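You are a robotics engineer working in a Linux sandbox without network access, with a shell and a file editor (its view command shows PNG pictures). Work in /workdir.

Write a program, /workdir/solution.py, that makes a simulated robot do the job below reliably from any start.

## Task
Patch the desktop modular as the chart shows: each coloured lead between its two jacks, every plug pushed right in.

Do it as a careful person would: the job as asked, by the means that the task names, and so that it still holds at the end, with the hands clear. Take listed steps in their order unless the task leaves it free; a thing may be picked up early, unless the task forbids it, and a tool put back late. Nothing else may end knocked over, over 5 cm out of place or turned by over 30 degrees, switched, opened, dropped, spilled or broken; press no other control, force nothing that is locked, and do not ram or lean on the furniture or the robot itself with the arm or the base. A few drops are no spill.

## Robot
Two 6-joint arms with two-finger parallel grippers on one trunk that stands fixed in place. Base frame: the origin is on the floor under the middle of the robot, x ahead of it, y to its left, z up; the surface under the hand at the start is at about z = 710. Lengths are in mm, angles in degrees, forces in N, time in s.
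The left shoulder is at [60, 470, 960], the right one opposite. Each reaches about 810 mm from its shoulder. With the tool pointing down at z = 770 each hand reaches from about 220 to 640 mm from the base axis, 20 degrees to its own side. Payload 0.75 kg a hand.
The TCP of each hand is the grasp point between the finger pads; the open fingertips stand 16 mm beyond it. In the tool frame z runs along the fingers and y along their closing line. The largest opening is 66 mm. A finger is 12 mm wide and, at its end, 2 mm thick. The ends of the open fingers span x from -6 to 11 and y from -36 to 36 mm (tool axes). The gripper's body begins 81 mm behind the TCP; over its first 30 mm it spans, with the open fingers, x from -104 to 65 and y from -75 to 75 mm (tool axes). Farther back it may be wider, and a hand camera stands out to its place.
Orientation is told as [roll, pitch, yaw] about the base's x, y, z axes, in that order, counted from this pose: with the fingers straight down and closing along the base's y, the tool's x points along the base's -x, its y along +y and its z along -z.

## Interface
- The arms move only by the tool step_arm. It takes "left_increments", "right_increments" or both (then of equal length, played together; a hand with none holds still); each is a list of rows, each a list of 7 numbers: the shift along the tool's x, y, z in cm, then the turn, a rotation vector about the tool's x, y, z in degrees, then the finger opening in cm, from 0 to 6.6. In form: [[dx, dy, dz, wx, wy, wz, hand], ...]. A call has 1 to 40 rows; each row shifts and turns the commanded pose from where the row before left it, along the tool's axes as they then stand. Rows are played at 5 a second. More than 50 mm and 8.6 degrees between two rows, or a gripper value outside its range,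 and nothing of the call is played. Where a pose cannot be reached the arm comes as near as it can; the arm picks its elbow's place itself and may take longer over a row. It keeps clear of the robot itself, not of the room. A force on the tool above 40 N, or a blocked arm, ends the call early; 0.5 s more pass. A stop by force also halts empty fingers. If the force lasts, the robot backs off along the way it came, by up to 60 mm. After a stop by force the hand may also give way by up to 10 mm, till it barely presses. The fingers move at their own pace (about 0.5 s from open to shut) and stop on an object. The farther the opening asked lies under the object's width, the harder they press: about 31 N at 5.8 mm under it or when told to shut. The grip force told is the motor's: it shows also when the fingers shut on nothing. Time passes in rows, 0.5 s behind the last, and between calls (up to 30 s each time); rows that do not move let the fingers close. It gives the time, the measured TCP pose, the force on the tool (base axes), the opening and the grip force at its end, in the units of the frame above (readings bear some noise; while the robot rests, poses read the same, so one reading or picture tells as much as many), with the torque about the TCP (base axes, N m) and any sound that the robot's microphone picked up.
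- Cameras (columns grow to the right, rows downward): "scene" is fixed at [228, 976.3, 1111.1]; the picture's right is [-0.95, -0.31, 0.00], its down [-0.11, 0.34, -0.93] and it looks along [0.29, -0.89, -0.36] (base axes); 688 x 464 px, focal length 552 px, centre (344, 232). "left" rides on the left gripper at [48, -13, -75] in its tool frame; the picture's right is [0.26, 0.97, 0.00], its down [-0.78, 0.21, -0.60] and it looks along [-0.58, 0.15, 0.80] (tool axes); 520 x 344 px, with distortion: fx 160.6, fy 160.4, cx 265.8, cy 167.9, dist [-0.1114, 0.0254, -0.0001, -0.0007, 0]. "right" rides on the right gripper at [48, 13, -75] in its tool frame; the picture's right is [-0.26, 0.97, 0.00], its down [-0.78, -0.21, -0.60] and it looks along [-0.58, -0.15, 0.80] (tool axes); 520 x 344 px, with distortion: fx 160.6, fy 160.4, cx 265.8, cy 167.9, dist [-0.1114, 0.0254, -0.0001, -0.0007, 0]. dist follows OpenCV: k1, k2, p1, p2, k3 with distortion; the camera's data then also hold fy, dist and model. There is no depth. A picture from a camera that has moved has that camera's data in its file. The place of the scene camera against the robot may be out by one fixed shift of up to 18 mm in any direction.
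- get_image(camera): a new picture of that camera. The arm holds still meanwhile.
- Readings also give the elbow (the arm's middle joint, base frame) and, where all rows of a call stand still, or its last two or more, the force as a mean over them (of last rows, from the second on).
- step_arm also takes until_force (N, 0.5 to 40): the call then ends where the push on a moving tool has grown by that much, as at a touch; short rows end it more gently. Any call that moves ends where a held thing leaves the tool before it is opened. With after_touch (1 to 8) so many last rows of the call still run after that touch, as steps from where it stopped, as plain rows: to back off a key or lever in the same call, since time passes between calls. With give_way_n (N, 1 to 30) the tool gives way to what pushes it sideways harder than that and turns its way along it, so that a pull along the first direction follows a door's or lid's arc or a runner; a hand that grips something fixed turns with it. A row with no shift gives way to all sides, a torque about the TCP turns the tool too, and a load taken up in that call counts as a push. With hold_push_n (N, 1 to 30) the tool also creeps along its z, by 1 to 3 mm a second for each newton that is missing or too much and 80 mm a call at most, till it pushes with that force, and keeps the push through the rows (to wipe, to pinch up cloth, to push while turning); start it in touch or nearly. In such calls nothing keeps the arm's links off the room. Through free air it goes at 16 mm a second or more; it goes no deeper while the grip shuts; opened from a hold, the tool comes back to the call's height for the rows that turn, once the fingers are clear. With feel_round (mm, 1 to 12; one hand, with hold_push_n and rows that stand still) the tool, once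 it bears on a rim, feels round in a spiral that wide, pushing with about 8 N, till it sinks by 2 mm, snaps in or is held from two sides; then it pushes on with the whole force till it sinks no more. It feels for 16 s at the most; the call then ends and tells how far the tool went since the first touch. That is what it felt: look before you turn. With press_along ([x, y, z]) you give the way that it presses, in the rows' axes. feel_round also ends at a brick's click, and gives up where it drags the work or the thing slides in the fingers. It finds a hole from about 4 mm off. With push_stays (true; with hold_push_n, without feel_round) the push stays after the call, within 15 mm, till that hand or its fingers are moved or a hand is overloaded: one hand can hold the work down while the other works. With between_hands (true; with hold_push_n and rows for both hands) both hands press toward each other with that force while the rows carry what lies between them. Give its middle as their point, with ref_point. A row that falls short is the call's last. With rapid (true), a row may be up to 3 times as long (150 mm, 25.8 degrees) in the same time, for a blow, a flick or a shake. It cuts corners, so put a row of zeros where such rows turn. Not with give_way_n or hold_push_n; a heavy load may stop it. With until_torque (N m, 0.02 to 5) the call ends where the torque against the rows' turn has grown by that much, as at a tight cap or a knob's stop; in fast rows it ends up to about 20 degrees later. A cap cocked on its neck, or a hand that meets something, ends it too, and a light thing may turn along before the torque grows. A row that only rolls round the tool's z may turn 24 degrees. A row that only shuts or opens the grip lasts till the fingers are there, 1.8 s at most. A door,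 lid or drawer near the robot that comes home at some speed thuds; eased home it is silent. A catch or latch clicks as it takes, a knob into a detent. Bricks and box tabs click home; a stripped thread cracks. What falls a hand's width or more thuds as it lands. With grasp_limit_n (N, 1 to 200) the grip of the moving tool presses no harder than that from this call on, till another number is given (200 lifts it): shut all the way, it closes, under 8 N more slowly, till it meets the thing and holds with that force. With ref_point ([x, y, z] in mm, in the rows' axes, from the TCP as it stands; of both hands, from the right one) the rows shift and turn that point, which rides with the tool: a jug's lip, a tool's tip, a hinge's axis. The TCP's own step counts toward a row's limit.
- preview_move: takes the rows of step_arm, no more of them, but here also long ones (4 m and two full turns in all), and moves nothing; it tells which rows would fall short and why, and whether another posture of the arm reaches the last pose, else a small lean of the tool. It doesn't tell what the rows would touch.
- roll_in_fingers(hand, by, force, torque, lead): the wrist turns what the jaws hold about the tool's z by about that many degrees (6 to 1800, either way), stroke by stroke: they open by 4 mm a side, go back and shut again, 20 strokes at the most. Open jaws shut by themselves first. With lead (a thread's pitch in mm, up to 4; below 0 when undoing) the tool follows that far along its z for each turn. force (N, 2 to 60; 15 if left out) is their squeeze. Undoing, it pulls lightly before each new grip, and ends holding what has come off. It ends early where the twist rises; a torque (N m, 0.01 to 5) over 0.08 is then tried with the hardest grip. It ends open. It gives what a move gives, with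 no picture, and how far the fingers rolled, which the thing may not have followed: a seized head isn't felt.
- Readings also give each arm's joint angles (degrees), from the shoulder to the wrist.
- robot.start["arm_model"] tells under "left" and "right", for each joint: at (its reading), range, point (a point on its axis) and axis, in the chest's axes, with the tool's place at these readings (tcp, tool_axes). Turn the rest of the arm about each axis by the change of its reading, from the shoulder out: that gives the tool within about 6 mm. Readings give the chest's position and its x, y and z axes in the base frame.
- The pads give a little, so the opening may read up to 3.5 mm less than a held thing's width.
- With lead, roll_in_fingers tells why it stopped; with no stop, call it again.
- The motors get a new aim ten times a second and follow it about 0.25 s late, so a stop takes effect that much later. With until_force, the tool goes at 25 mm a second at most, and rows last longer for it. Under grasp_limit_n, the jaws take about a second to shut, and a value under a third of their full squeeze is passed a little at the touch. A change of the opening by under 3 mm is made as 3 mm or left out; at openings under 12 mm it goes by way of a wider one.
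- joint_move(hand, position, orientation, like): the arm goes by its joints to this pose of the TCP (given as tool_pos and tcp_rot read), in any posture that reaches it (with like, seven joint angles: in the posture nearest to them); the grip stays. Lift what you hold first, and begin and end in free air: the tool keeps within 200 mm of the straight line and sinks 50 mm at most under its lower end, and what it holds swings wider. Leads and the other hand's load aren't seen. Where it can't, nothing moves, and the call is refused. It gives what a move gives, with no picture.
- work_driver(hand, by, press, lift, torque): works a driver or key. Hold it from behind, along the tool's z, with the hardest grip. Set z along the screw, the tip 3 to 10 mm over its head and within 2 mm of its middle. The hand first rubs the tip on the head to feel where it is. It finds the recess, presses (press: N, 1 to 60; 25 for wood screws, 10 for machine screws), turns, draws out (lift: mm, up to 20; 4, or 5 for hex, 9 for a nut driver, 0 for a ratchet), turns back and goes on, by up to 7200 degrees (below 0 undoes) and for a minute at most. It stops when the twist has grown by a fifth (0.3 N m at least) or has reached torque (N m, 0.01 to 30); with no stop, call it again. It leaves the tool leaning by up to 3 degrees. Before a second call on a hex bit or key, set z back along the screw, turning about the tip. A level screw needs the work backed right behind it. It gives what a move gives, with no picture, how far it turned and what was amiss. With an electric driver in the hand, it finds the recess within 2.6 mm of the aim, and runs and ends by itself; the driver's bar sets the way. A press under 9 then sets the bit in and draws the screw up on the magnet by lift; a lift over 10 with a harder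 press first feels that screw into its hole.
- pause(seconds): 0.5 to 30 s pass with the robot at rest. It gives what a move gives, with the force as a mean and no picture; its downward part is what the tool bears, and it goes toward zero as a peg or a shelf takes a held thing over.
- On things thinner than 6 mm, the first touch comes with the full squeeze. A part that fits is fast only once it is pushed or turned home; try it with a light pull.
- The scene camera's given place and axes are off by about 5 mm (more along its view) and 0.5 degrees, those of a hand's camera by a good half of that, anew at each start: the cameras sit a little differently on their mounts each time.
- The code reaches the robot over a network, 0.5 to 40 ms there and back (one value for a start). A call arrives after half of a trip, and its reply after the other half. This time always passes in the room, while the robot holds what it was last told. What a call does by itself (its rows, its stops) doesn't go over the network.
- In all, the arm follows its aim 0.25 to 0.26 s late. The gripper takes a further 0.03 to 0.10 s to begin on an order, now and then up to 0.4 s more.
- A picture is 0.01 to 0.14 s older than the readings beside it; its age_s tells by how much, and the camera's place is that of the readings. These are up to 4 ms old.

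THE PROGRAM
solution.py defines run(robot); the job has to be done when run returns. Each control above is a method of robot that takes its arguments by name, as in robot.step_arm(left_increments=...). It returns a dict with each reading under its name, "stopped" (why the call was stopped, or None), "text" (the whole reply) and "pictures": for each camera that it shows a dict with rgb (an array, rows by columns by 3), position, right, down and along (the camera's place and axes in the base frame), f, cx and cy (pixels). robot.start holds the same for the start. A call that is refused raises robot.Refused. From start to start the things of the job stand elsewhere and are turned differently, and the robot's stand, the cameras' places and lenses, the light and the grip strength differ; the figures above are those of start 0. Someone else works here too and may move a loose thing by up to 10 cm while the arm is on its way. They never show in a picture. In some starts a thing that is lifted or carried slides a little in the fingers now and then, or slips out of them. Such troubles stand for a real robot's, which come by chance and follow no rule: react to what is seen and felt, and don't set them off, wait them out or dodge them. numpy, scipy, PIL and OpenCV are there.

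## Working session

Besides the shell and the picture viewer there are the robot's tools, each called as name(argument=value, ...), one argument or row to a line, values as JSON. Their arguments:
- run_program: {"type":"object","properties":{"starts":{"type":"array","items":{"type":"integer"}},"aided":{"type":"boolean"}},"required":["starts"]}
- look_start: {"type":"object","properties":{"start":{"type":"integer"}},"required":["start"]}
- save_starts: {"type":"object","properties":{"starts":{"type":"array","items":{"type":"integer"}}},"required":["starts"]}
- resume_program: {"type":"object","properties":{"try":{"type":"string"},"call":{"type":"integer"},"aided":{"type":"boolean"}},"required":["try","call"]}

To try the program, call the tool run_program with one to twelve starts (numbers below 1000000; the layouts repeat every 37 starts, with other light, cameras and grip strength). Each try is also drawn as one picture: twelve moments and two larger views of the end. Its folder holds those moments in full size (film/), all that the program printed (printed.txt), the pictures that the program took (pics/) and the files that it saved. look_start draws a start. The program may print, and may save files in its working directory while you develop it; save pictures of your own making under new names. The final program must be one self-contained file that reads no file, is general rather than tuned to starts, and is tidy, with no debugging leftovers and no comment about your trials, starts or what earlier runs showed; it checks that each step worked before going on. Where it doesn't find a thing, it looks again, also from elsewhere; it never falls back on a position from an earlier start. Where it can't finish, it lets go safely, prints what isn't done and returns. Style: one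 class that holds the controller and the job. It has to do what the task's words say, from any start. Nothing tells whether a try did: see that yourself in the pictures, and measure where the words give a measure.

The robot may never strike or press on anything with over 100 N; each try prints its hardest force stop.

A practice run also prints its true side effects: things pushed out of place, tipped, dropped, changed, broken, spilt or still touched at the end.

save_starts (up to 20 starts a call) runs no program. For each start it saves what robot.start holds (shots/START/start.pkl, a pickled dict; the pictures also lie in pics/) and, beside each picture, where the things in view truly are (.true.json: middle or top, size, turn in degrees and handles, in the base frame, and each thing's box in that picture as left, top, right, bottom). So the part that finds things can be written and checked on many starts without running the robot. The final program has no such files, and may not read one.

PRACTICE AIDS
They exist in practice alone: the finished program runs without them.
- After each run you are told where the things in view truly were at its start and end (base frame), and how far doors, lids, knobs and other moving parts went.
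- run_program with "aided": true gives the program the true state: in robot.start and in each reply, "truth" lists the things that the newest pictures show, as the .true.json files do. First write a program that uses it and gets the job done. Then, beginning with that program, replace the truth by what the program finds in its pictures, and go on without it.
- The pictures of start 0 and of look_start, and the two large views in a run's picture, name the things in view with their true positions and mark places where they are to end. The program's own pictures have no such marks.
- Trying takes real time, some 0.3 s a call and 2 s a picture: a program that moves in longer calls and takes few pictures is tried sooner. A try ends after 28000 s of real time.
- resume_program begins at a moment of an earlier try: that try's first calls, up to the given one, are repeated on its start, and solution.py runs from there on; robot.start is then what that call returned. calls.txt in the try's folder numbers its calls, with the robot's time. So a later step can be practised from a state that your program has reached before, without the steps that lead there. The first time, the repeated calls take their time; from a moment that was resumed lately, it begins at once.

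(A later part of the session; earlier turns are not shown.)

```bash
cd /workdir && cat src/30_class.py
```

```text
class GiveUp(Exception):
    """A step could not be done."""


class Patcher:
    """Controller of both arms, and the job."""

    def __init__(self, robot):
        self.robot = robot
        self.sounds = []
        self.take(robot.start)
        self.command = {}
        self.lags = {hand: np.array([WEIGHT_LAG - FRICTION_LAG, WEIGHT_LAG + FRICTION_LAG]) for hand in HANDS}
        self.grip = {hand: WIDE_OPEN for hand in HANDS}
        self.errors = {hand: np.zeros(12) for hand in HANDS}
        self.panel = np.array([410.0, 0.0, DESK_Z + CASE_HEIGHT, 0.0])
        self.ring_views = []
        self.chart = None
        self.white = {}
        self.held = {hand: None for hand in HANDS}
        self.parked = set()
        self.wiring = {}
        self.standing = {}
        self.depths = {}
        self.missed = collections.Counter()
        self.seated = set()
        self.last_seen = {}
        self.setbacks = collections.Counter()

    # ---- Where the arms are

    def read_pose(self, hand):
        axes = Rotation.from_euler("xyz", self.reading[hand + "_tcp_rot"], degrees=True).as_matrix() @ TOOL_DOWN
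        return np.array(self.reading[hand + "_tool_pos"], float), axes

    def take(self, reply):
        """Keep a reply. The joint angles are refined by the pose, which is read more finely."""
        self.reading = reply
        self.read_joints = {hand: posed(hand, np.delete(reply[hand + "_joint angles"], 2), *self.read_pose(hand))
                            for hand in HANDS}
        if reply.get("heard"):
            self.sounds.append(str(reply["heard"]))

    def joints(self, hand):
        return self.read_joints[hand] + self.errors[hand][:6]

    @staticmethod
    def corrected(hand, joints, offsets, position, axes):
        """A pose on the hand as read, moved to where the joint offsets put it."""
        read_tcp, read_axes = forward(hand, joints)
        true_tcp, true_axes = forward(hand, joints + offsets)
        change = true_axes @ read_axes.T
        return true_tcp + change @ (position - read_tcp), change @ axes

    def pose(self, hand):
        return forward(hand, self.joints(hand))

    def point_of(self, hand, point):
        return tool_point(hand, self.joints(hand), point)

    def force(self, hand):
        return np.array(self.reading[hand + "_ft_force"], float)

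    def opening(self, hand):
        return self.reading[hand + "_opening"]

    # ---- What stands in their way

    def to_panel(self, points):
        return (points - self.panel[:3]) @ about_z(self.panel[3])

    def from_panel(self, points):
        return points @ about_z(self.panel[3]).T + self.panel[:3]

    def jack_place(self, jack):
        return self.from_panel(JACK_PLACES[JACKS.index(jack)])

    def desk_z(self):
        return self.panel[2] - CASE_HEIGHT

    def chart_frame(self, x, y, yaw):
        return np.array([x, y, self.desk_z()]), about_z(yaw) @ about_y(CHART_LEAN - 90)

    def chart_distance(self, points):
        origin, axes = self.chart_frame(*(self.chart or (max(self.panel[0] + 140, 580), self.panel[1], 0)))
        spare = np.array([0, 0 if self.chart else 60, 0])
        return box_distance((points - origin) @ axes, CHART_LOW - spare, CHART_HIGH + spare)

    def room_distance(self, points, but=None):
        """Distance of each point from the furniture, the modular, the chart and the plugs in all jacks but one."""
        local = self.to_panel(points)
        distances = [points[:, 2] - self.desk_z(), box_distance(points, STAND_LOW, STAND_HIGH), self.chart_distance(points),
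                     box_distance(local, CASE_LOW, CASE_HIGH), post_distance(local, KNOB_PLACES, 13, 20),
                     self.plug_distance(points, but)]
        return np.min(distances, axis=0)

    def plug_distance(self, points, but=None, radius=BARREL_RADIUS, rise=0.0):
        """Distance of each point from the plugs in the jacks, or from a wider space for their cables."""
        jacks = [jack for jack in self.standing if jack != but]
        if not jacks:
            return np.full(len(points), 1000.0)
        heights = [PLUG_TIP - PLUG_BACK - self.depth_in(jack) + rise for jack in jacks]
        return post_distance(self.to_panel(points), JACK_PLACES[[JACKS.index(jack) for jack in jacks]], radius, heights)

    def depth_in(self, jack):
        return HOME if jack in self.seated else self.depths[jack]

    def clearance(self, hand, joints):
        """How far a hand and what it holds are from everything else."""
        tcp, axes = forward(hand, joints)
        hold = self.held[hand]
        load = [hold.centre + PLUG_POINTS[:, None] * hold.axis] if hold else []
        points = np.concatenate([finger_points(self.grip[hand]), BODY_POINTS] + load)
        return self.room_distance(points @ axes.T + tcp).min()

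    # ---- Moving

    def play(self, hand, poses, rest=0):
        """Move the commanded pose through some poses, a row for each; tell whether it went all the way."""
        self.parked.discard(hand)
        rows, (position, axes) = [], self.command[hand]
        for end in poses + poses[-1:] * rest:
            count = int(rows_needed((position, axes), end, 48, 8.2)) + 1
            twist = turn_vector(axes.T @ end[1]) / count
            for _ in range(count):
                rows.append(np.array([*(axes.T @ (end[0] - position) / count / 10), *twist, self.grip[hand] / 10]).tolist())
                axes = axes @ turn(twist)
            position, axes = end
        for first in range(0, len(rows), 40):
            self.take(self.robot.step_arm(**{hand + "_increments": rows[first:first + 40]}))
            if self.reading["stopped"] or "out of reach" in self.reading["text"]:
                self.renew_command(hand)
                return False
        self.command[hand] = poses[-1]
        return True

    def renew_command(self, hand):
        """Make an arm hold where it is, so that its commanded pose is known."""
        if not self.swing_to(hand, self.joints(hand)):
            self.command[hand] = forward(hand, self.read_joints[hand] + self.lags[hand].mean(0))

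    def set_grip(self, hand, opening, rest=2):
        self.grip[hand] = opening
        return self.play(hand, [self.command[hand]], rest)

    def lag(self, hand):
        return posed(hand, self.read_joints[hand], *self.command[hand]) - self.read_joints[hand]

    def go(self, hand, way, stride=35.0, rest=0):
        """Follow some postures at an even pace, aiming each motor ahead by what its joint lags."""
        way = np.array([self.joints(hand), *way])
        poses = [forward(hand, joints) for joints in way]
        marks = np.cumsum([0] + [1e-6 + rows_needed(*pair, stride, 7) for pair in zip(poses, poses[1:])])
        stops = np.linspace(0, marks[-1], int(marks[-1]) + 2)
        way = np.column_stack([np.interp(stops, marks, angles) for angles in way.T]) - self.errors[hand][:6]
        lag, aims = self.lag(hand), []
        for joints, change in zip(way[1:], np.diff(way, axis=0)):
            lag = np.where(np.abs(change) * (len(way) - 1) < 0.06, lag, np.choose(change > 0, self.lags[hand]))
            aims.append(forward(hand, joints + lag))
        return self.play(hand, aims, rest)

    def learn_lags(self, hand, before):
        """After a move through free air, note how far the three big joints lag when they turn down or up."""
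        now, lags = self.read_joints[hand], self.lags[hand]
        lag, moved = self.lag(hand), np.abs(now - before) > 0.1
        up = np.where(moved, now > before, lag > lags.mean(0))
        miss = (lag - np.choose(up, lags)) * (moved | (lag < lags[0]) | (lag > lags[1])) * (np.arange(6) < 3)
        middle = lags.mean(0) + 0.45 * miss
        half = np.clip((lags[1] - lags[0]) / 2 + np.where(up, 0.1, -0.1) * miss, 0.7 * FRICTION_LAG, 1.3 * FRICTION_LAG)
        self.lags[hand] = np.array([middle - half, middle + half])

    def shift(self, hand, *changes, stride=15.0, rest=0):
        """Move the tool in straight lines without turning it."""
        way, (position, axes) = [self.joints(hand)], self.pose(hand)
        for change in changes:
            count = int(length(change) / 15) + 1
            for _ in range(count):
                position = position + change / count
                way.append(posed(hand, way[-1], position, axes))
        return self.go(hand, way[1:], stride, rest)

    def relax(self, hand):
        """Stop pressing on anything."""
        return self.play(hand, [forward(hand, self.read_joints[hand] + self.lags[hand].mean(0))])

    def creep(self, hand, point, target, wrist=None, stride=8.0):
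        """Move a point of the tool by the three big joints; the wrist, which moves in jerks, is left alone unless given."""
        goal = self.joints(hand)
        goal[3:] = goal[3:] if wrist is None else wrist
        return self.go(hand, [placed(hand, goal, target, point, 0.05)], stride)

    def guide(self, hand, point, target, wrist=None, tolerance=1.5):
        """Bring a point of the tool to a target in free air."""
        for attempt in range(4):
            before = self.read_joints[hand]
            if not self.creep(hand, point, target, None if attempt else wrist) or length(self.force(hand)) > 28:
                self.relax(hand)
                return False
            self.learn_lags(hand, before)
            miss = length((target - self.point_of(hand, point)) * [1, 1, 0.5])
            if miss < tolerance:
                break
        return miss < tolerance + 3

    def lower(self, hand, point, aim, depths, lag):
        """Lower a point of the tool through some depths below an aim until it lags; gives the depth that it reached."""
        for depth in depths:
            now = self.point_of(hand, point)
            spot = aim if now[2] > aim[2] + 1 else now
            moved = self.creep(hand, point, np.array([*spot[:2], aim[2] - depth]), stride=3)
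            reached = aim[2] - self.point_of(hand, point)[2]
            if not moved or depth - reached > lag:
                break
        return reached

    def pushing_aim(self, hand, point, goal, idle, down, side=(0, 0, 0)):
        """The command with which a point of the tool, at a nearby posture, pushes down (or up) and to a side with given forces.

        A deeper aim alone would push outward as well. The joints that need not move keep their idle lag.
        """
        lead = lead_per_newton(hand, goal, point)
        sense = np.clip((goal - self.joints(hand) + lead @ side) / 0.1, -1, 1)
        sense[1] = np.copysign(1, down)
        lag = idle + np.abs(sense) * (np.choose(sense > 0, self.lags[hand]) - idle)
        return forward(hand, goal - self.errors[hand][:6] + lag + lead @ (side - down * UP))

    def wrist_for(self, hand, point, target, axes):
        """The wrist angles that the arm needs to have the tool's axes so when a point of it is at a target."""
        return posed(hand, self.joints(hand), target - axes @ point, axes)[3:]

    def swing_to(self, hand, joints):
        """Go to a nearby posture by the joints."""
        joints = joints - self.errors[hand][:6] + self.lags[hand].mean(0)
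        position, axes = forward(hand, joints)
        with warnings.catch_warnings():
            warnings.simplefilter("ignore")
            angles = Rotation.from_matrix(axes @ TOOL_DOWN).as_euler("xyz", degrees=True)
        try:
            self.take(self.robot.joint_move(hand=hand, position=position.tolist(), orientation=angles.tolist(),
                                            like=np.insert(joints, 2, 0).tolist()))
        except self.robot.Refused:
            return False
        self.command[hand] = self.read_pose(hand) if self.reading["stopped"] else (position, axes)
        return not self.reading["stopped"]

    def way_over(self, hand, start, goal, level, back):
        """Postures that take the TCP up to a level, straight across as the wrist turns evenly, and down."""
        ends = [forward(hand, joints)[0] for joints in (start, goal)]
        tops = [end + max(level - end[2], 0) * UP for end in ends]
        count = int(max(2, np.ceil(np.abs((goal - start) / [7, 7, 7, 14, 10, 18]).max())))
        return [placed(hand, start + (goal - start) * share,
                       tops[0] + (tops[1] - tops[0]) * share - [back * np.sin(np.pi * share), 0, 0])
                for share in np.linspace(0, 1, count + 1)]

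    def travel(self, hand, goal, margin=45.0):
        """Go to a posture through free air, by the lowest way that keeps a margin."""
        for attempt in range(3):
            start = self.joints(hand)
            ways = [self.way_over(hand, start, goal, level, back)
                    for level, back in ((0, 0), (860, 0), (900, 0), (900, 50), (940, 0), (950, 70), (1000, 40), (1060, 80))]
            rooms = [min(margin + 20 * attempt, *(self.clearance(hand, joints) for joints in way)) for way in ways]
            if max(rooms) < 10:
                return False
            went = self.go(hand, ways[int(np.argmax(rooms))] + [goal], 25 if self.held[hand] else 35, rest=2)
            if went and (np.abs(self.joints(hand) - goal).max() < 8 or self.swing_to(hand, goal)):
                return True
        return False

    # ---- Looking

    def place_camera(self, view, errors):
        tcp, axes = view.tool = self.corrected(view.hand, view.joints, errors[:6], *view.read_tool)
        view.position, view.axes = tcp + axes @ (view.mount[0] + errors[6:9]), axes @ view.mount[1] @ turn(errors[9:])

    def picture(self, hand):
        """A picture from a hand's camera, with its true place and the part that the fingers leave free."""
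        shot = self.robot.get_image(camera=hand)["pictures"][hand]
        u, _, v = np.linalg.svd(np.array([shot["right"], shot["down"], shot["along"]], float).T)
        tcp, axes = self.read_pose(hand)
        view = SimpleNamespace(hand=hand, rgb=np.asarray(shot["rgb"], np.float32), joints=self.read_joints[hand],
                               read_tool=(tcp, axes), mount=((shot["position"] - tcp) @ axes, axes.T @ u @ v),
                               focal=np.array([shot["f"], shot.get("fy", shot["f"])]),
                               centre=np.array([shot["cx"], shot["cy"]]),
                               distortion=np.array(shot.get("dist", np.zeros(5)), float))
        self.place_camera(view, self.errors[hand])
        view.free = self.free_of_fingers(view, self.opening(hand))
        return view

    @staticmethod
    def free_of_fingers(view, opening):
        hidden = np.zeros(view.rgb.shape[:2], np.uint8)
        tcp, axes = view.tool
        for flip in (np.eye(3), MIRROR):
            for z in range(16, -70, -4):
                corners = np.concatenate([finger_section(opening, z), finger_section(opening, z - 4)])
                if z < -42:
                    corners = np.concatenate([corners, corners + [2, 22, 0], corners + [2, 45, 0]])
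                pixels = np.clip(project(view, corners @ flip @ axes.T + tcp), -2000, 2000)
                cv2.fillConvexPoly(hidden, cv2.convexHull(pixels.astype(np.int32)), 1)
        return 1 - cv2.dilate(hidden, np.ones((9, 9))).astype(np.float32)

    def look_posture(self, hand, eye, target, spins, margin=45.0):
        """A posture with the camera at the eye and the target in the free part of its picture."""
        sight = np.array([-0.12, 0.1 * SIDE[hand], 1.0])
        now = self.joints(hand)
        for spin in spins:
            axes = about_z(spin) @ TOOL_DOWN
            axes = swing(axes @ sight, target - eye) @ axes
            found = [q for q in inverse(hand, eye - axes @ camera_place(hand), axes)
                     if self.clearance(hand, q) > margin]
            if found:
                return min(found, key=lambda q: np.abs(q - now).sum())
        return None

    def look(self, hand, eye, target, spin=0.0, margin=45.0):
        """Take a picture of a target from about that eye; None if the hand can't get there."""
        self.park(OTHER[hand])
        eye, target = np.array(eye, float), np.array(target, float)
        inward = unit((SHOULDER * [1, -SIDE[hand], 1] - eye) * [1, 1, 0])
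        for back in (0, 30, 60, 100, 150):
            posture = self.look_posture(hand, eye + back * (inward + 0.3 * UP), target,
                                        [spin + more for more in (0, 20, -20, 45, -45)], margin)
            if posture is not None and self.travel(hand, posture):
                return self.picture(hand)
        return None

    def park(self, hand):
        home = np.array([330.0, 430.0 * SIDE[hand], 990.0])
        if hand not in self.parked and self.travel(hand, min(inverse(hand, home, TOOL_DOWN), key=lambda q: abs(q[3]))):
            self.parked.add(hand)

    # ---- The panel, and the arms' errors

    def match_rings(self, view, reach):
        """Match the jacks to the rings of a picture, within a reach of where they are expected."""
        self.place_camera(view, self.errors[view.hand])
        expected = self.from_panel(JACK_PLACES)
        rings = find_rings(view, expected.min(0) - reach - 60, expected.max(0) + reach + 30, self.panel[2])
        view.jacks, view.pixels = [], np.zeros((0, 2))
        if len(rings):
            bare = self.from_panel(BEFORE_JACKS)
            jacks, matches, view.shift = match_grid(expected[:, :2], bare[:, :2], rings[:, :2], reach)
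            view.jacks, view.pixels = jacks, project(view, rings[matches])
        return len(view.jacks)

    def ring_misses(self, view):
        self.place_camera(view, self.errors[view.hand])
        return project(view, self.from_panel(JACK_PLACES[view.jacks])) - view.pixels

    def adjust(self):
        """Fit the panel's place and both arms' errors to all rings seen so far."""
        def misses(values):
            self.panel, self.errors = values[:4], {"left": values[4:16], "right": values[16:]}
            priors = [self.errors[hand] / ERROR_SIZE for hand in HANDS] + [[(self.panel[2] - DESK_Z - CASE_HEIGHT) / 3]]
            return np.concatenate(priors + [self.ring_misses(view).ravel() / 0.5 for view in self.ring_views])

        start = np.concatenate([self.panel, self.errors["left"], self.errors["right"]])
        misses(least_squares(misses, start, loss="soft_l1", max_nfev=15).x)

    def learn_from(self, view):
        """Add the rings of a picture to the fit, unless they disagree with the others."""
        before = self.panel, self.errors
        self.ring_views.append(view)
        self.adjust()
        if (self.match_rings(view, 4) >= 5 and np.all(np.abs(self.errors[view.hand]) < 5 * ERROR_SIZE)
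                and all(np.median(length(self.ring_misses(seen))) < 1.0 for seen in self.ring_views)):
            return True
        self.ring_views.pop()
        self.panel, self.errors = before
        return False

    def find_panel(self, hand, offsets):
        """Look for the whole field of jacks with one hand."""
        known = bool(self.ring_views)
        middle = self.panel[:3].copy()
        for x, y in offsets:
            target = middle + [x, y * SIDE[hand], 0]
            view = self.look(hand, target + [-60, 70 * SIDE[hand], 290], target)
            if view and self.match_rings(view, 100 if known else 250) >= 16:
                if not known:
                    self.panel = self.panel + [*view.shift, 0, 0]
                if self.learn_from(view):
                    return True
        return False

    def refind_panel(self, hand):
        """Find the modular anew, by its dark top and then by its rings, in case it has been moved."""
        for y in (60, -20, 140):
            target = self.panel[:3] + [10, y * SIDE[hand], 0]
            view = self.look(hand, target + [-50, 50 * SIDE[hand], 250], target)
            if view and self.fit_panel(view):
                return True
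        return False

    def fit_panel(self, view):
        grey = (np.clip(1.5 - 2 * length(self.tints(view)) / length(WOOD), -0.5, 0.5)
                - (view.rgb.mean(-1) > np.median(view.rgb))).astype(np.float32) * view.free
        spots = level_grid((-110, -230), (165, 235), 0, 9).reshape(-1, 3)
        inside = np.clip(-box_distance(spots[:, :2], PANEL_LOW, PANEL_HIGH) / 6, -1, 1)

        def on_panels(places, points):
            cos, sin = np.cos(np.radians(places[:, 2:])), np.sin(np.radians(places[:, 2:]))
            return np.stack([places[:, :1] + points[:, 0] * cos - points[:, 1] * sin,
                             places[:, 1:2] + points[:, 0] * sin + points[:, 1] * cos, self.panel[2] + 0 * points[:, 0] * cos], -1)

        def score(places):
            return pick_up(grey + 0.5 * view.free, project(view, on_panels(places, spots))) @ inside

        before = self.panel
        places = block(np.arange(-120, 121, 15), np.arange(-120, 121, 15), (-16, -8, 0, 8, 16)) + before[[0, 1, 3]]
        place = climb(score, places[score(places).argmax()], (8, 8, 4))[0]
        self.panel = np.insert(place, 2, before[2])
        if self.match_rings(view, 14) < 4:
            self.panel = before
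            return False
        place = least_squares(lambda place: (project(view, on_panels(place[None], JACK_PLACES[view.jacks])[0]) - view.pixels).ravel(),
                              place, loss="soft_l1").x
        self.panel = np.insert(place, 2, before[2])
        if np.abs(self.panel - before).max() < 2.5 and abs(place[2] - before[3]) < 0.8:
            self.panel = before
        return True

    def calibrate(self, hand):
        """Look at the jacks from all sorts of postures to learn the errors of an arm."""
        side = np.array([1, SIDE[hand], 1])
        offsets = itertools.cycle([(x, y) for y in (0, -90, 90) for x in (20, 80, -40)])
        before = self.panel, self.errors, self.ring_views
        for _ in range(3):
            self.panel, self.errors, self.ring_views = *before[:2], list(before[2])
            if not self.find_panel(hand, itertools.islice(offsets, 9)):
                continue
            for eye, y, spin in [((-60, 90, 250), 30, -20), ((-20, 60, 190), 40, 45), ((-150, 110, 170), 60, 0),
                                 ((-110, 230, 170), 70, -60), ((20, 200, 190), 80, -110), ((-50, 110, 180), 90, -170),
                                 ((-130, 20, 190), 20, 170), ((-70, 170, 170), 90, 100)]:
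                view = self.look(hand, self.from_panel(side * eye), self.from_panel(side * [0, y, 0]), spin * SIDE[hand])
                for reach in (14, 34) if view else ():
                    if self.match_rings(view, reach) >= 6 and self.learn_from(view):
                        break
            views = [view for view in self.ring_views if view.hand == hand and self.match_rings(view, 4) >= 5]
            if len(views) >= 6:
                self.ring_views = before[2] + views
                self.adjust()
                self.white[hand] = self.panel_tint(views)
                return
        raise GiveUp(f"the {hand} arm could not be calibrated on the modular's jacks")

    def panel_tint(self, views):
        """The tint that a camera gives to the grey panel."""
        spots = self.from_panel(level_grid((-50, -170), (50, 170), 0, 4).reshape(-1, 3))
        seen = np.concatenate([pick_up(view.rgb, project(view, spots))[pick_up(view.free, project(view, spots)) > 0.99]
                               for view in views])
        return np.median(tint(seen), axis=0)

    def tints(self, view):
        return tint(cv2.GaussianBlur(view.rgb, (0, 0), 0.6)) - self.white[view.hand]

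    # ---- The chart

    def locate_chart(self, views):
        """Place of the chart, from its printed dots."""
        maps = []
        for view in views:
            dark = -np.log(view.rgb.min(-1) + 30)
            maps.append((cv2.GaussianBlur(dark, (0, 0), 1.5) - cv2.GaussianBlur(dark, (0, 0), 6)) * view.free)

        def score(places):
            yaw = np.radians(places[:, 2:])
            sheet = CHART_DOTS @ about_y(CHART_LEAN - 90).T
            dots = np.stack([places[:, :1] + sheet[:, 0] * np.cos(yaw) - sheet[:, 1] * np.sin(yaw),
                             places[:, 1:2] + sheet[:, 0] * np.sin(yaw) + sheet[:, 1] * np.cos(yaw),
                             self.desk_z() + sheet[:, 2] + 0 * yaw], -1)
            return sum(np.minimum(pick_up(dotted, project(view, dots)), 0.4).mean(1) for view, dotted in zip(views, maps))

        places = block(np.arange(120, 400, 5) + self.panel[0], np.arange(-130, 131, 5) + self.panel[1], range(-12, 13, 3))
        return tuple(climb(score, places[score(places).argmax()], (3, 3, 1.5))[0])

    def chart_wiring(self, views, place):
        """The jacks that the chart marks with each colour."""
        origin, axes = self.chart_frame(*place)
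        spots = (CHART_DOTS[:len(JACKS), None] + block((-3, 0, 3), (-3, 0, 3), (0,))) @ axes.T + origin
        seen = np.array([pick_up(view.free, project(view, spots)).min(1) > 0.99 for view in views])
        tints = np.array([pick_up(self.tints(view), project(view, spots)).mean(1) for view in views])
        tints = (tints * seen[..., None]).sum(0) / np.maximum(seen.sum(0), 1)[:, None]
        wiring = {}
        for jack, value in zip(JACKS, tints):
            if length(value) > 0.25:
                wiring.setdefault(max(COLOURS, key=lambda name: unit(COLOURS[name]) @ value), []).append(jack)
        return wiring if seen.any(0).all() and wiring and all(len(pair) == 2 for pair in wiring.values()) else None

    def read_chart(self):
        views = []
        for hand, y, z in [(hand, y, z) for y, z in ((30, 860), (-60, 890), (90, 840)) for hand in HANDS[::-1]]:
            y = self.panel[1] + y * SIDE[hand]
            view = self.look(hand, [440, y + 30 * SIDE[hand], 1010], [740, y, z])
            views += [view] if view else []
            if len(views) >= 2:
                place = self.locate_chart(views)
                wiring = self.chart_wiring(views, place)
                if wiring:
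                    self.chart = place
                    return wiring
        raise GiveUp("the chart could not be read")
```

```bash
cd /workdir && cat src/40_plugs.py src/50_plan.py
```

```text
    # ---- Plugs in pictures

    def support_z(self, points):
        """Height of the desk or the panel under points."""
        on_case = box_distance(self.to_panel(points)[..., :2], CASE_LOW[:2], CASE_HIGH[:2]) < 0
        return np.where(on_case, self.panel[2], self.desk_z())

    def add_cues(self, view, colour):
        """Give a picture its maps of what is in sight, of a lead's colour, of greyness and of light."""
        tints = self.tints(view)
        wooden = (length(tints - WOOD) < 0.2) & (view.free > 0)
        wood = np.median(tints[wooden], axis=0) if wooden.sum() > 2000 else WOOD
        grey = np.clip(1.2 - 1.2 * length(tints) / length(wood), 0, 1)
        light = np.log(view.rgb.max(-1) + 15)
        view.colour = colour
        view.cues = np.dstack([view.free, colour_map(tints, colour, wood), grey, light]).astype(np.float32)

    def spot_plugs(self, view, colour):
        """Plugs of a colour that seem to lie on the desk or the panel, the clearest first."""
        self.add_cues(view, colour)
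        paint = cv2.GaussianBlur(view.cues[..., 1] * view.free, (0, 0), 2)
        peaks = np.argwhere((paint > 0.28) & (paint >= ndimage.maximum_filter(paint, 3) - 0.02)
                            & (ndimage.uniform_filter(paint, 41) < 0.6))
        if not len(peaks):
            return []
        sights = rays(view, peaks[np.argsort(-paint[tuple(peaks.T)]), ::-1])
        sights = sights[sights[:, 2] < -0.35]
        hits = [view.position + sights * ((z + BARREL_RADIUS - view.position[2]) / sights[:, 2:])
                for z in (self.panel[2], self.desk_z())]
        middles = np.where(self.support_z(hits[0])[:, None] > self.desk_z(), *hits)
        seeds = middles[np.sort(np.unique(np.round(middles / 4), axis=0, return_index=True)[1])]
        seeds = seeds[(length(seeds - view.position) < 520) & (self.chart_distance(seeds) > 0)
                      & (box_distance(seeds[:, :2], DESK_LOW, DESK_HIGH) < 0)][:600]
        if not len(seeds):
            return []
        yaws = np.arange(0, 360, 12.0)
        axes = np.tile(direction(yaws, 0), (len(seeds), 1))
        scores = loose_plug_score([view], np.repeat(seeds, len(yaws), 0) - BARREL_MIDDLE * axes, axes).reshape(len(seeds), -1)
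        plugs, tried = [], []
        for index in np.argsort(-scores.max(1)):
            if scores[index].max() < 0.5 or len(tried) >= 8:
                break
            if all(length(seeds[index] - earlier) > 12 for earlier in tried):
                tried.append(seeds[index])
                plug = self.fit_lying([view], [*seeds[index], yaws[scores[index].argmax()], 0], (3, 3, 0, 6, 0))
                plugs += [plug] if plug.score > 0.85 and np.all(plug.parts[:3] > (0.25, 0.35, 0.12)) else []
        plugs.sort(key=lambda plug: -plug.score)
        return [plug for k, plug in enumerate(plugs) if all(length(plug.middle - p.middle) > 11 for p in plugs[:k])]

    def fit_lying(self, views, start, spread):
        """Fit a loose plug by the middle of its barrel, its yaw and its pitch; lying flat is favoured."""
        def score(values):
            axes = direction(values[:, 3], values[:, 4])
            lift = values[:, 2] - self.support_z(values[:, :3]) - BARREL_RADIUS
            doubt = 0.012 * np.minimum(np.abs(lift), 6) + 0.006 * np.minimum(np.abs(values[:, 4]), 10)
            return loose_plug_score(views, values[:, :3] - BARREL_MIDDLE * axes, axes) - doubt

        values, best = climb(score, start, spread)
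        axis = direction(values[3], values[4])
        centre = values[:3] - BARREL_MIDDLE * axis
        parts = np.mean([loose_plug_evidence(view, centre[None], axis[None]) for view in views], axis=0)[:, 0]
        return SimpleNamespace(middle=values[:3], centre=centre, axis=axis, values=values, score=best, parts=parts,
                               colour=views[0].colour)

    def fit_hold(self, view, hold):
        """Measure how a plug lies in the fingers: its tilt, slide, depth, side shift and skew."""
        red, green, blue = np.moveaxis(view.rgb * np.exp(-np.insert(self.white[view.hand], 1, 0)), -1, 0)
        warmth = (red - blue) / max(np.median(red - blue), 15)
        view.contrasts = np.dstack([view.cues[..., 1], -warmth]).astype(np.float32)

        def poses(values):
            axes = direction(values[:, 4], values[:, 0])
            inward = direction(0.0, values[:, 0] + 90)
            pads = hold.pad + values[:, 2:3] * inward + values[:, 3:4] * [0, 1, 0]
            return pads + (values[:, 1:2] - GRIP_AT) * axes, axes

        def evidence(values):
            centres, axes = poses(values)
            return np.array(near_plug_evidence(view, centres @ view.tool[1].T + view.tool[0], axes @ view.tool[1].T))

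        def score(values):
            paint, metal, edges = evidence(values)
            moved = np.log1p(((values[:, :2] - hold.values[:2]) / (2, 3)) ** 2).sum(1)
            return 0.5 * paint + 0.5 * metal + edges - 0.008 * moved - 0.006 * np.sum((values[:, 2:] / (1.5, 1.2, 0.8)) ** 2, axis=1)

        grid = np.array(list(itertools.product(hold.values[0] + np.arange(-42, 43, 3), np.arange(-18, 13, 1.5), (0,),
                                               (-1.5, 0, 1.5), (0,))))
        starts = [hold.values, grid[score(grid).argmax()]]
        values = max((climb(score, start, (2.5, 1.5, 1, 1, 1), 9) for start in starts), key=lambda found: found[1])[0]
        (centre,), (axis,) = poses(values[None])
        paint, metal, edges = evidence(values[None])[:, 0]
        return SimpleNamespace(pad=hold.pad, axis=axis, centre=centre, values=values, paint=paint, metal=metal, edges=edges)

    def standing_centre(self, jack):
        return self.jack_place(jack) + (PLUG_TIP - self.depth_in(jack)) * UP

    def loose_plugs(self, view, colour):
        """The loose plugs of a colour in a picture, without any that line up with one in a jack."""
        stands = [self.standing_centre(jack) - BARREL_MIDDLE * UP for jack in self.jacks_with(colour)]
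        return [plug for plug in self.spot_plugs(view, colour)
                if all(length(np.cross(unit(plug.middle - view.position), stand - view.position)) > 14 for stand in stands)]

    def jacks_with(self, colour):
        return [jack for jack in self.standing if self.standing[jack] == colour]

    def look_down(self, spot, height, aside=0.0, spin=0.0):
        """A picture of a spot on the desk, taken by the hand on its side."""
        hand = "left" if spot[1] > 0 else "right"
        target = np.array([spot[0], spot[1], self.desk_z()])
        return self.look(hand, target + [-30, aside * SIDE[hand], height], target, spin * SIDE[hand], margin=35)

    def note_leads(self, view):
        """Remember where a picture shows the leads that have not been seen yet."""
        for colour in self.wiring:
            if colour not in self.last_seen:
                plugs = self.loose_plugs(view, colour)[:2]
                self.last_seen.update({colour: [plug.centre for plug in plugs]} if plugs else {})

    def survey(self):
        """Look over the desk on both sides of the modular until every lead has been seen."""
        for x, y in ((520, 330), (640, 430), (430, 430)):
            for side in (-1, 1):
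                view = len(self.last_seen) < len(self.wiring) and self.look_down((x, self.panel[1] + y * side), 280)
                if view:
                    self.note_leads(view)

    def search(self, colour):
        """Yield the loose plugs of a colour that each of ever more pictures shows, likely places first."""
        hints = self.last_seen.get(colour, [])
        anchors = hints + [self.jack_place(jack) for jack in self.jacks_with(colour)]
        spots = [(x, self.panel[1] + y * side, spin) for side in (1, -1) for x, y, spin in
                 ((620, 290, 0), (600, 480, 0), (480, 300, 0), (460, 480, 0), (560, 100, 0), (400, 100, 0),
                  (340, 320, -90), (720, 380, 0), (310, 100, -90))]
        spots.sort(key=lambda spot: min((length(anchor[:2] - spot[:2]) for anchor in anchors), default=0))
        for x, y, spin in [(*hint[:2], 0) for hint in hints[:1]] + spots:
            view = self.look_down((x, y), 260, spin=spin)
            plugs = view and self.loose_plugs(view, colour)
            if plugs:
                yield view, plugs

    def find_plugs(self, colour):
        """The loose plugs of a lead, each seen from two sides."""
        wanted = 2 - len(self.jacks_with(colour))
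        for first, guesses in self.search(colour):
            for aside in (90, -90):
                second = self.look_down(guesses[0].centre, 200, aside)
                if second is None:
                    continue
                self.add_cues(second, colour)
                plugs = [self.fit_pair(first, second, guess) for guess in guesses[:wanted + 1]]
                plugs = sorted((plug for plug in plugs if plug), key=lambda plug: -plug.score)[:wanted]
                if plugs:
                    self.last_seen[colour] = [plug.centre for plug in plugs]
                    return plugs
        return []

    def fit_pair(self, first, second, guess):
        """Fit a loose plug to two pictures, flat on its support or higher up along the first line of sight."""
        up_sight = (first.position - guess.middle) / (first.position - guess.middle)[2]
        lowest = self.desk_z() + BARREL_RADIUS - guess.middle[2]
        starts = np.array([[*(guess.middle + rise * up_sight), guess.values[3], pitch]
                           for rise in np.arange(lowest, 50, 3) for pitch in (-36, -24, -12, 0, 12, 24, 36)])
        axes = direction(starts[:, 3], starts[:, 4])
        best = starts[loose_plug_score([first, second], starts[:, :3] - BARREL_MIDDLE * axes, axes).argmax()]
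        flat = self.fit_lying([second], guess.values, (4, 4, 0, 3, 0))
        if flat.score > 1.0 and length(flat.middle - guess.middle) < 5 and abs(wrap(flat.values[3] - guess.values[3])) < 5:
            return flat
        plug = self.fit_lying([first, second], best, (3, 3, 3, 5, 7))
        return plug if plug.score > 0.8 and plug.parts[0] > 0.25 and plug.parts[3] > 0.8 else None

    def ring_offset(self, view, jack):
        """How far a picture shows a jack from where it is expected; None if it can't tell."""
        if not self.match_rings(view, 8):
            return None
        sights = rays(view, view.pixels)
        places = self.from_panel(JACK_PLACES[view.jacks])
        offsets = view.position + sights * (self.panel[2] - view.position[2]) / sights[:, 2:] - places
        weights = sights[:, 2] ** 4 / (25 + length(places - self.jack_place(jack))) ** 2
        return weights @ offsets / weights.sum()

    def measure_standing(self, view, jack, colour):
        """How much higher than home a jack's plug stands, and how clearly it is seen."""
        self.add_cues(view, colour)
        rises = np.arange(-5, 26, 0.5)
        centres = self.sight_jack(view, jack) + (PLUG_TIP - HOME + rises[:, None]) * UP
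        sight, paint, _, _ = sample_plug(view, centres, np.tile(-UP, (len(rises), 1)))
        best = np.argmax(sight["barrel"] * (paint["barrel"] - 0.33 * paint["collar"] - 0.33 * paint["relief"]))
        return rises[best], sight["barrel"][best] * (paint["barrel"][best] - 0.5 * paint["by barrel"][best])

    def sight_jack(self, view, jack):
        """Where a picture shows the mouth of a jack."""
        offset = self.ring_offset(view, jack)
        return self.jack_place(jack) + (0 if offset is None else offset)

    def cable_by(self, view, mouth):
        """The nearest point of a cable that seems to lie by a jack's mouth and the direction across it, or None."""
        tints = self.tints(view)
        painted = (length(tints) > 0.27) & (view.rgb.max(-1) > 30) & (view.free > 0)
        painted = painted.astype(np.uint8)
        hold, (tcp, axes) = self.held[view.hand], view.tool
        plugs = [(self.standing_centre(jack), -UP) for jack in self.standing] + [(tcp + axes @ hold.centre, axes @ hold.axis)]
        for (centre, axis), (back, front, radius) in itertools.product(plugs, ((-36, 14, 9.0), (14, 42, 4.2))):
            corners = on_plugs(view, centre[None], axis[None], block((back, front), (-radius, radius), (-radius, radius)))[0]
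            if (centre - view.position) @ view.axes[:, 2] > 45:
                cv2.fillConvexPoly(painted, cv2.convexHull(corners.astype(np.int32)), 0)
        grid = level_grid(mouth - 18, mouth + 18, mouth[2] + CABLE_RADIUS)
        parts, _ = ndimage.label(pick_up(painted.astype(np.float32), project(view, grid)) > 0.6)
        distances = np.where(parts > 0, length((grid - mouth)[..., :2]), np.inf)
        if np.sum(distances < 7.5) < 5:
            return None
        points = grid[(parts == parts.flat[distances.argmin()]) & (distances < 17)]
        across = np.append(np.linalg.eigh(np.cov(points[:, :2].T))[1][:, 0], 0)
        offset = (points.mean(0) - mouth) @ across
        return mouth + offset * across, across * np.copysign(1, offset)

    # ---- Choosing how to move a plug

    def rate_way(self, hand, axes, positions, opening, but=None, tips_touch=False):
        """Rate a straight approach through some TCP positions: (merit, postures at its start), or None."""
        postures = [inverse(hand, position, axes, 10) for position in positions]
        if not all(postures):
            return None
        starts = []
        for way in ([min(found, key=lambda q: np.abs(q - start).sum()) for found in postures] for start in postures[0]):
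            bend = np.abs(np.array(way)[:, 4]).min()
            if bend > 9 and np.abs(np.diff(way, axis=0)).max() < 45:
                starts.append(way[0])
        if not starts:
            return None
        local = np.concatenate([finger_points(opening), BODY_POINTS])
        spare = 9.0 * tips_touch * (local[:, 2:] > 0) * UP
        points = np.concatenate([local @ axes.T + position + spare for position in positions[-2:]])
        room = self.room_distance(points, but).min()
        if room < 2:
            return None
        cables = self.plug_distance(points, but, 30, 35)
        stretch = length(positions[-1] - HAND_LENGTH * axes[:, 2] - SHOULDER * [1, -SIDE[hand], 1])
        merit = (min(room, 12) / 12 + 0.6 * min(bend, 28) / 28 - 0.5 * np.clip((stretch - 530) / 60, 0, 1)
                 + 0.5 * np.tanh(np.minimum(cables, 0).mean() / 1.5))
        return merit, starts

    def jack_approach(self, hand, jack, hold, opening=14.0):
        """The best way for a hand with a hold to come down on a jack, or None."""
        best, place = None, self.jack_place(jack)
        depth = HOME if self.wiring_colour(jack) else STANDING + 7
        for azimuth in range(60, 301, 10):
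            axes = hold_axes(-UP, direction(azimuth, 0.0), hold.values[0])
            axes = swing(axes @ hold.axis, -UP) @ axes
            tcp = place - axes @ (hold.centre + PLUG_TIP * hold.axis)
            rating = self.rate_way(hand, axes, [tcp + rise * UP for rise in (60, 5, -depth - 4)], opening, jack)
            if rating:
                merit = rating[0] - 0.1 * abs(azimuth - 180) / 90 - 0.4 * self.setbacks[hand, jack, azimuth // 30]
                if best is None or merit > best.merit:
                    best = SimpleNamespace(merit=merit, axes=axes, postures=rating[1], mark=(hand, jack, azimuth // 30))
        return best

    def wiring_colour(self, jack):
        return next((colour for colour, jacks in self.wiring.items() if jack in jacks), None)

    @staticmethod
    def desk_way(plug, tilt, roll, aside):
        """Hold, tool axes and TCP positions for taking a loose plug, with the hand rolled and shifted to one side of it."""
        hold = make_hold(tilt, False)
        outward = turn(roll * plug.axis) @ unit(UP - plug.axis * plug.axis[2])
        axes = hold_axes(plug.axis, outward, tilt)
        tcp = plug.centre - axes @ hold.centre + aside * unit(axes[:, 1] * [1, 1, 0])
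        return hold, axes, [tcp + 55 * UP - 25 * plug.axis, tcp + 22 * UP, tcp]

    def desk_grasps(self, plug, tilts=(45, 40, 33, 25, 15)):
        """For each hand and tilt, the best way to take a loose plug."""
        for hand, tilt in itertools.product(HANDS, tilts):
            best = None
            for roll, aside in ((0, 0), (0, 3), (10, 0), (10, 3), (19, 1), (19, 4), (27, 5)):
                cost = (roll / 24) ** 2 + aside / 15 + (45 - tilt) / 55
                for side in (1, -1)[:1 + (roll + aside > 0)] if best is None or best.merit < 1.5 - cost else ():
                    hold, axes, positions = self.desk_way(plug, tilt, side * roll, side * aside)
                    rating = self.rate_way(hand, axes, positions, PLUG_OPENING, tips_touch=True)
                    mark = hand, plug.colour, tilt, side * roll
                    merit = rating[0] - cost - 0.4 * self.setbacks[mark] if rating else None
                    if rating and (best is None or merit > best.merit):
                        best = SimpleNamespace(hand=hand, plug=plug, jack=None, hold=hold, lean=(side * roll, side * aside),
                                               mark=mark, postures=rating[1], merit=merit)
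            if best:
                yield best

    def jack_grasps(self, jack):
        """For each hand and tilt, the best way to take a plug that stands in a jack."""
        for hand, tilt in itertools.product(HANDS, (54, 46, 36)):
            hold = make_hold(tilt, True)
            approach = self.jack_approach(hand, jack, hold, PLUG_OPENING)
            if approach:
                yield SimpleNamespace(hand=hand, plug=None, jack=jack, hold=hold, **vars(approach))

    def dragged(self, place, jack):
        """Where a loose plug ends up when the other end of its lead is taken to a jack."""
        offset = (place - self.jack_place(jack)) * [1, 1, 0]
        return place - unit(offset) * max(length(offset) - LEAD_DRAG, 0)

    def drag_risk(self, plug, jack):
        """From 0 to 1, how likely a loose plug is dragged to an awkward place when its lead goes to a jack."""
        if length((plug.centre - self.jack_place(jack))[:2]) < LEAD_DRAG - 30:
            return 0.0
        place = self.dragged(plug.centre, jack)
        beside_case = box_distance(self.to_panel(place)[:2], CASE_LOW[:2], CASE_HIGH[:2])
        return float(np.clip((130 - min(beside_case, self.chart_distance(place))) / 80, 0, 1))

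    def resting_places(self, hand, colour):
        """Yield places beside the modular where the held plug can be laid and easily taken again, the best first."""
        hold, now = self.held[hand], self.pose(hand)[0]
        others = [place for other, places in self.last_seen.items() if other != colour for place in places]
        options = []
        for x, y, yaw in itertools.product(range(-20, 181, 40), (-340, -300, -265, 265, 300, 340), range(-60, 61, 20)):
            centre, axis = self.from_panel(np.array([x, y, BARREL_RADIUS - CASE_HEIGHT])), direction(yaw, 0.0)
            tether = max((length(centre + PLUG_BACK * axis - self.jack_place(jack)) for jack in self.jacks_with(colour)), default=0)
            crowd = sum(max(1 - length(centre - place) / 90, 0) for place in others)
            if tether < LEAD_DRAG - 30 and centre[0] > 400 and self.chart_distance(centre + PLUG_TIP * axis) > 35:
                options.append((3 * crowd + length(centre - now) / 300 + abs(yaw) / 100 - abs(y) / 150
                                + self.setbacks["laid", x, y], len(options), centre, axis, ("laid", x, y)))
        for _, _, centre, axis, mark in sorted(options):
            axes = hold_axes(axis, UP, hold.values[0])
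            axes = swing(axes @ hold.axis, axis) @ axes
            tcp = centre - axes @ hold.centre
            rating = self.rate_way(hand, axes, [tcp + rise * UP for rise in (60, 22, 0)], PLUG_OPENING, tips_touch=True)
            if rating and any(self.desk_grasps(SimpleNamespace(centre=centre, axis=axis, colour=colour), (40,))):
                self.setbacks[mark] += 1
                yield SimpleNamespace(centre=centre, axes=axes, postures=rating[1])

    def destinations(self, colour, source, partner):
        """Jacks that a plug may go to next, with the number of moves that its lead still needs from there.

        The plug is loose or stands in the source jack; its partner is a loose plug, a jack or unknown.
        """
        @functools.lru_cache
        def hands_at(jack):
            return {hand for hand in HANDS if any(self.jack_approach(hand, jack, make_hold(tilt, True), PLUG_OPENING) for tilt in (46, 36))}

        def moves(jack, target):
            return 0 if jack == target else 1 if hands_at(jack) & hands_at(target) else 2

        costs = {}
        for jack in JACKS:
            if jack in self.standing:
                continue
            for target, other in itertools.permutations(self.wiring[colour]):
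                if target in self.seated:
                    continue
                cost = moves(jack, target) + 0.6 * self.setbacks[jack] + 10 * (not hands_at(jack) and jack != target)
                if isinstance(partner, tuple):
                    span = length(self.jack_place(jack) - self.jack_place(partner))
                    cost += moves(partner, other) + 20 * (span > LEAD_SPAN and jack != target) + (span / LEAD_SPAN) ** 2 / 4
                elif partner:
                    distance = length(partner.centre - self.jack_place(jack))
                    cost += 1.7 * self.drag_risk(partner, jack) + distance / 1000
                costs[jack] = min(cost, costs.get(jack, cost))
        return sorted(((cost, jack) for jack, cost in costs.items() if cost < 10 and jack != source))

    def showing_postures(self, hand, colour):
        """Postures in which the held plug lies level and the hand's camera sees it against the bare desk, the nearest first."""
        hold, now = self.held[hand], self.pose(hand)[0]
        options = []
        for x, y, yaw in itertools.product((-30, 30, 90), range(-270, 271, 60), range(-75, 76, 25)):
            centre, axis = self.from_panel(np.array([x, y, 135.0])), direction(yaw, 0.0)
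            axes = hold_axes(axis, UP, hold.values[0])
            tcp = centre - axes @ hold.centre
            sights = centre + np.outer((-15, 15, 50), axis) - (tcp + axes @ camera_place(hand))
            behind = tcp + axes @ camera_place(hand) + sights * (self.desk_z() - tcp[2] - axes[2] @ camera_place(hand)) / sights[:, 2:]
            tether = max((length(centre - self.jack_place(jack)) for jack in self.jacks_with(colour)), default=0)
            if (tether < LEAD_DRAG - 30 and sights[:, 2].max() < 0 and self.chart_distance(behind).min() > 30
                    and box_distance(behind[:, :2], DESK_LOW, DESK_HIGH).max() < -20
                    and box_distance(self.to_panel(behind)[:, :2], CASE_LOW[:2], CASE_HIGH[:2]).min() > 45):
                options.append((length(tcp - now) + abs(yaw), len(options), tcp, axes))
        for _, _, tcp, axes in sorted(options):
            postures = [q for q in inverse(hand, tcp, axes, 10) if abs(q[4]) > 9 and self.clearance(hand, q) > 30]
            if postures:
                yield postures

    def plan_move(self, colour):
        """The best next move for a lead: a grasp, and the jack to take the plug to (None to lay it better first)."""
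        jacks = self.jacks_with(colour)
        for jack in set(jacks).intersection(self.wiring[colour]) - self.seated:
            grasps = list(self.jack_grasps(jack))
            if grasps and self.setbacks["push", jack] < (5 if len(jacks) > 1 else 2):
                return max(grasps, key=lambda grasp: grasp.merit), jack
        if len(jacks) > 1:
            return self.best_transfer(colour, [(list(self.jack_grasps(jack)), jack, other)
                                               for jack, other in itertools.permutations(jacks) if jack not in self.wiring[colour]])
        plugs = self.find_plugs(colour)
        grasps = [list(self.desk_grasps(plug)) for plug in plugs]
        merits = [max((grasp.merit for grasp in some), default=-np.inf) for some in grasps]
        partners = jacks * len(plugs) or plugs[::-1]
        sources = [(some, None, partner) for some, partner in zip(grasps, partners)]
        # A plug that is hard to reach goes first: the other one's move would drag it further in.
        hard = [k for k, merit in enumerate(merits) if merit < min(0.9, max(merits) - 0.3)]
        for choice in ([hard] if hard else []) + [range(len(plugs))]:
            move = self.best_transfer(colour, [sources[k] for k in choice])
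            others = [] if move else [grasp for k in choice for grasp in self.desk_grasps(plugs[k], (33, 18, 3, -15, -30))]
            if move or others:
                return move or (max(others, key=lambda grasp: grasp.merit), None)
        return None

    def best_transfer(self, colour, sources):
        """The best grasp and jack for some plugs, each given by its grasps, the jack that it stands in, and its partner."""
        best, least = None, np.inf
        for grasps, source, partner in sources:
            for cost, jack in self.destinations(colour, source, partner) if grasps else ():
                for grasp in sorted(grasps, key=lambda grasp: -grasp.merit):
                    part = cost - 0.4 * grasp.merit
                    approach = part - 0.4 * 1.6 < least and self.jack_approach(grasp.hand, jack, grasp.hold)
                    if approach and part - 0.4 * approach.merit < least:
                        best, least = (grasp, jack), part - 0.4 * approach.merit
        return best
```

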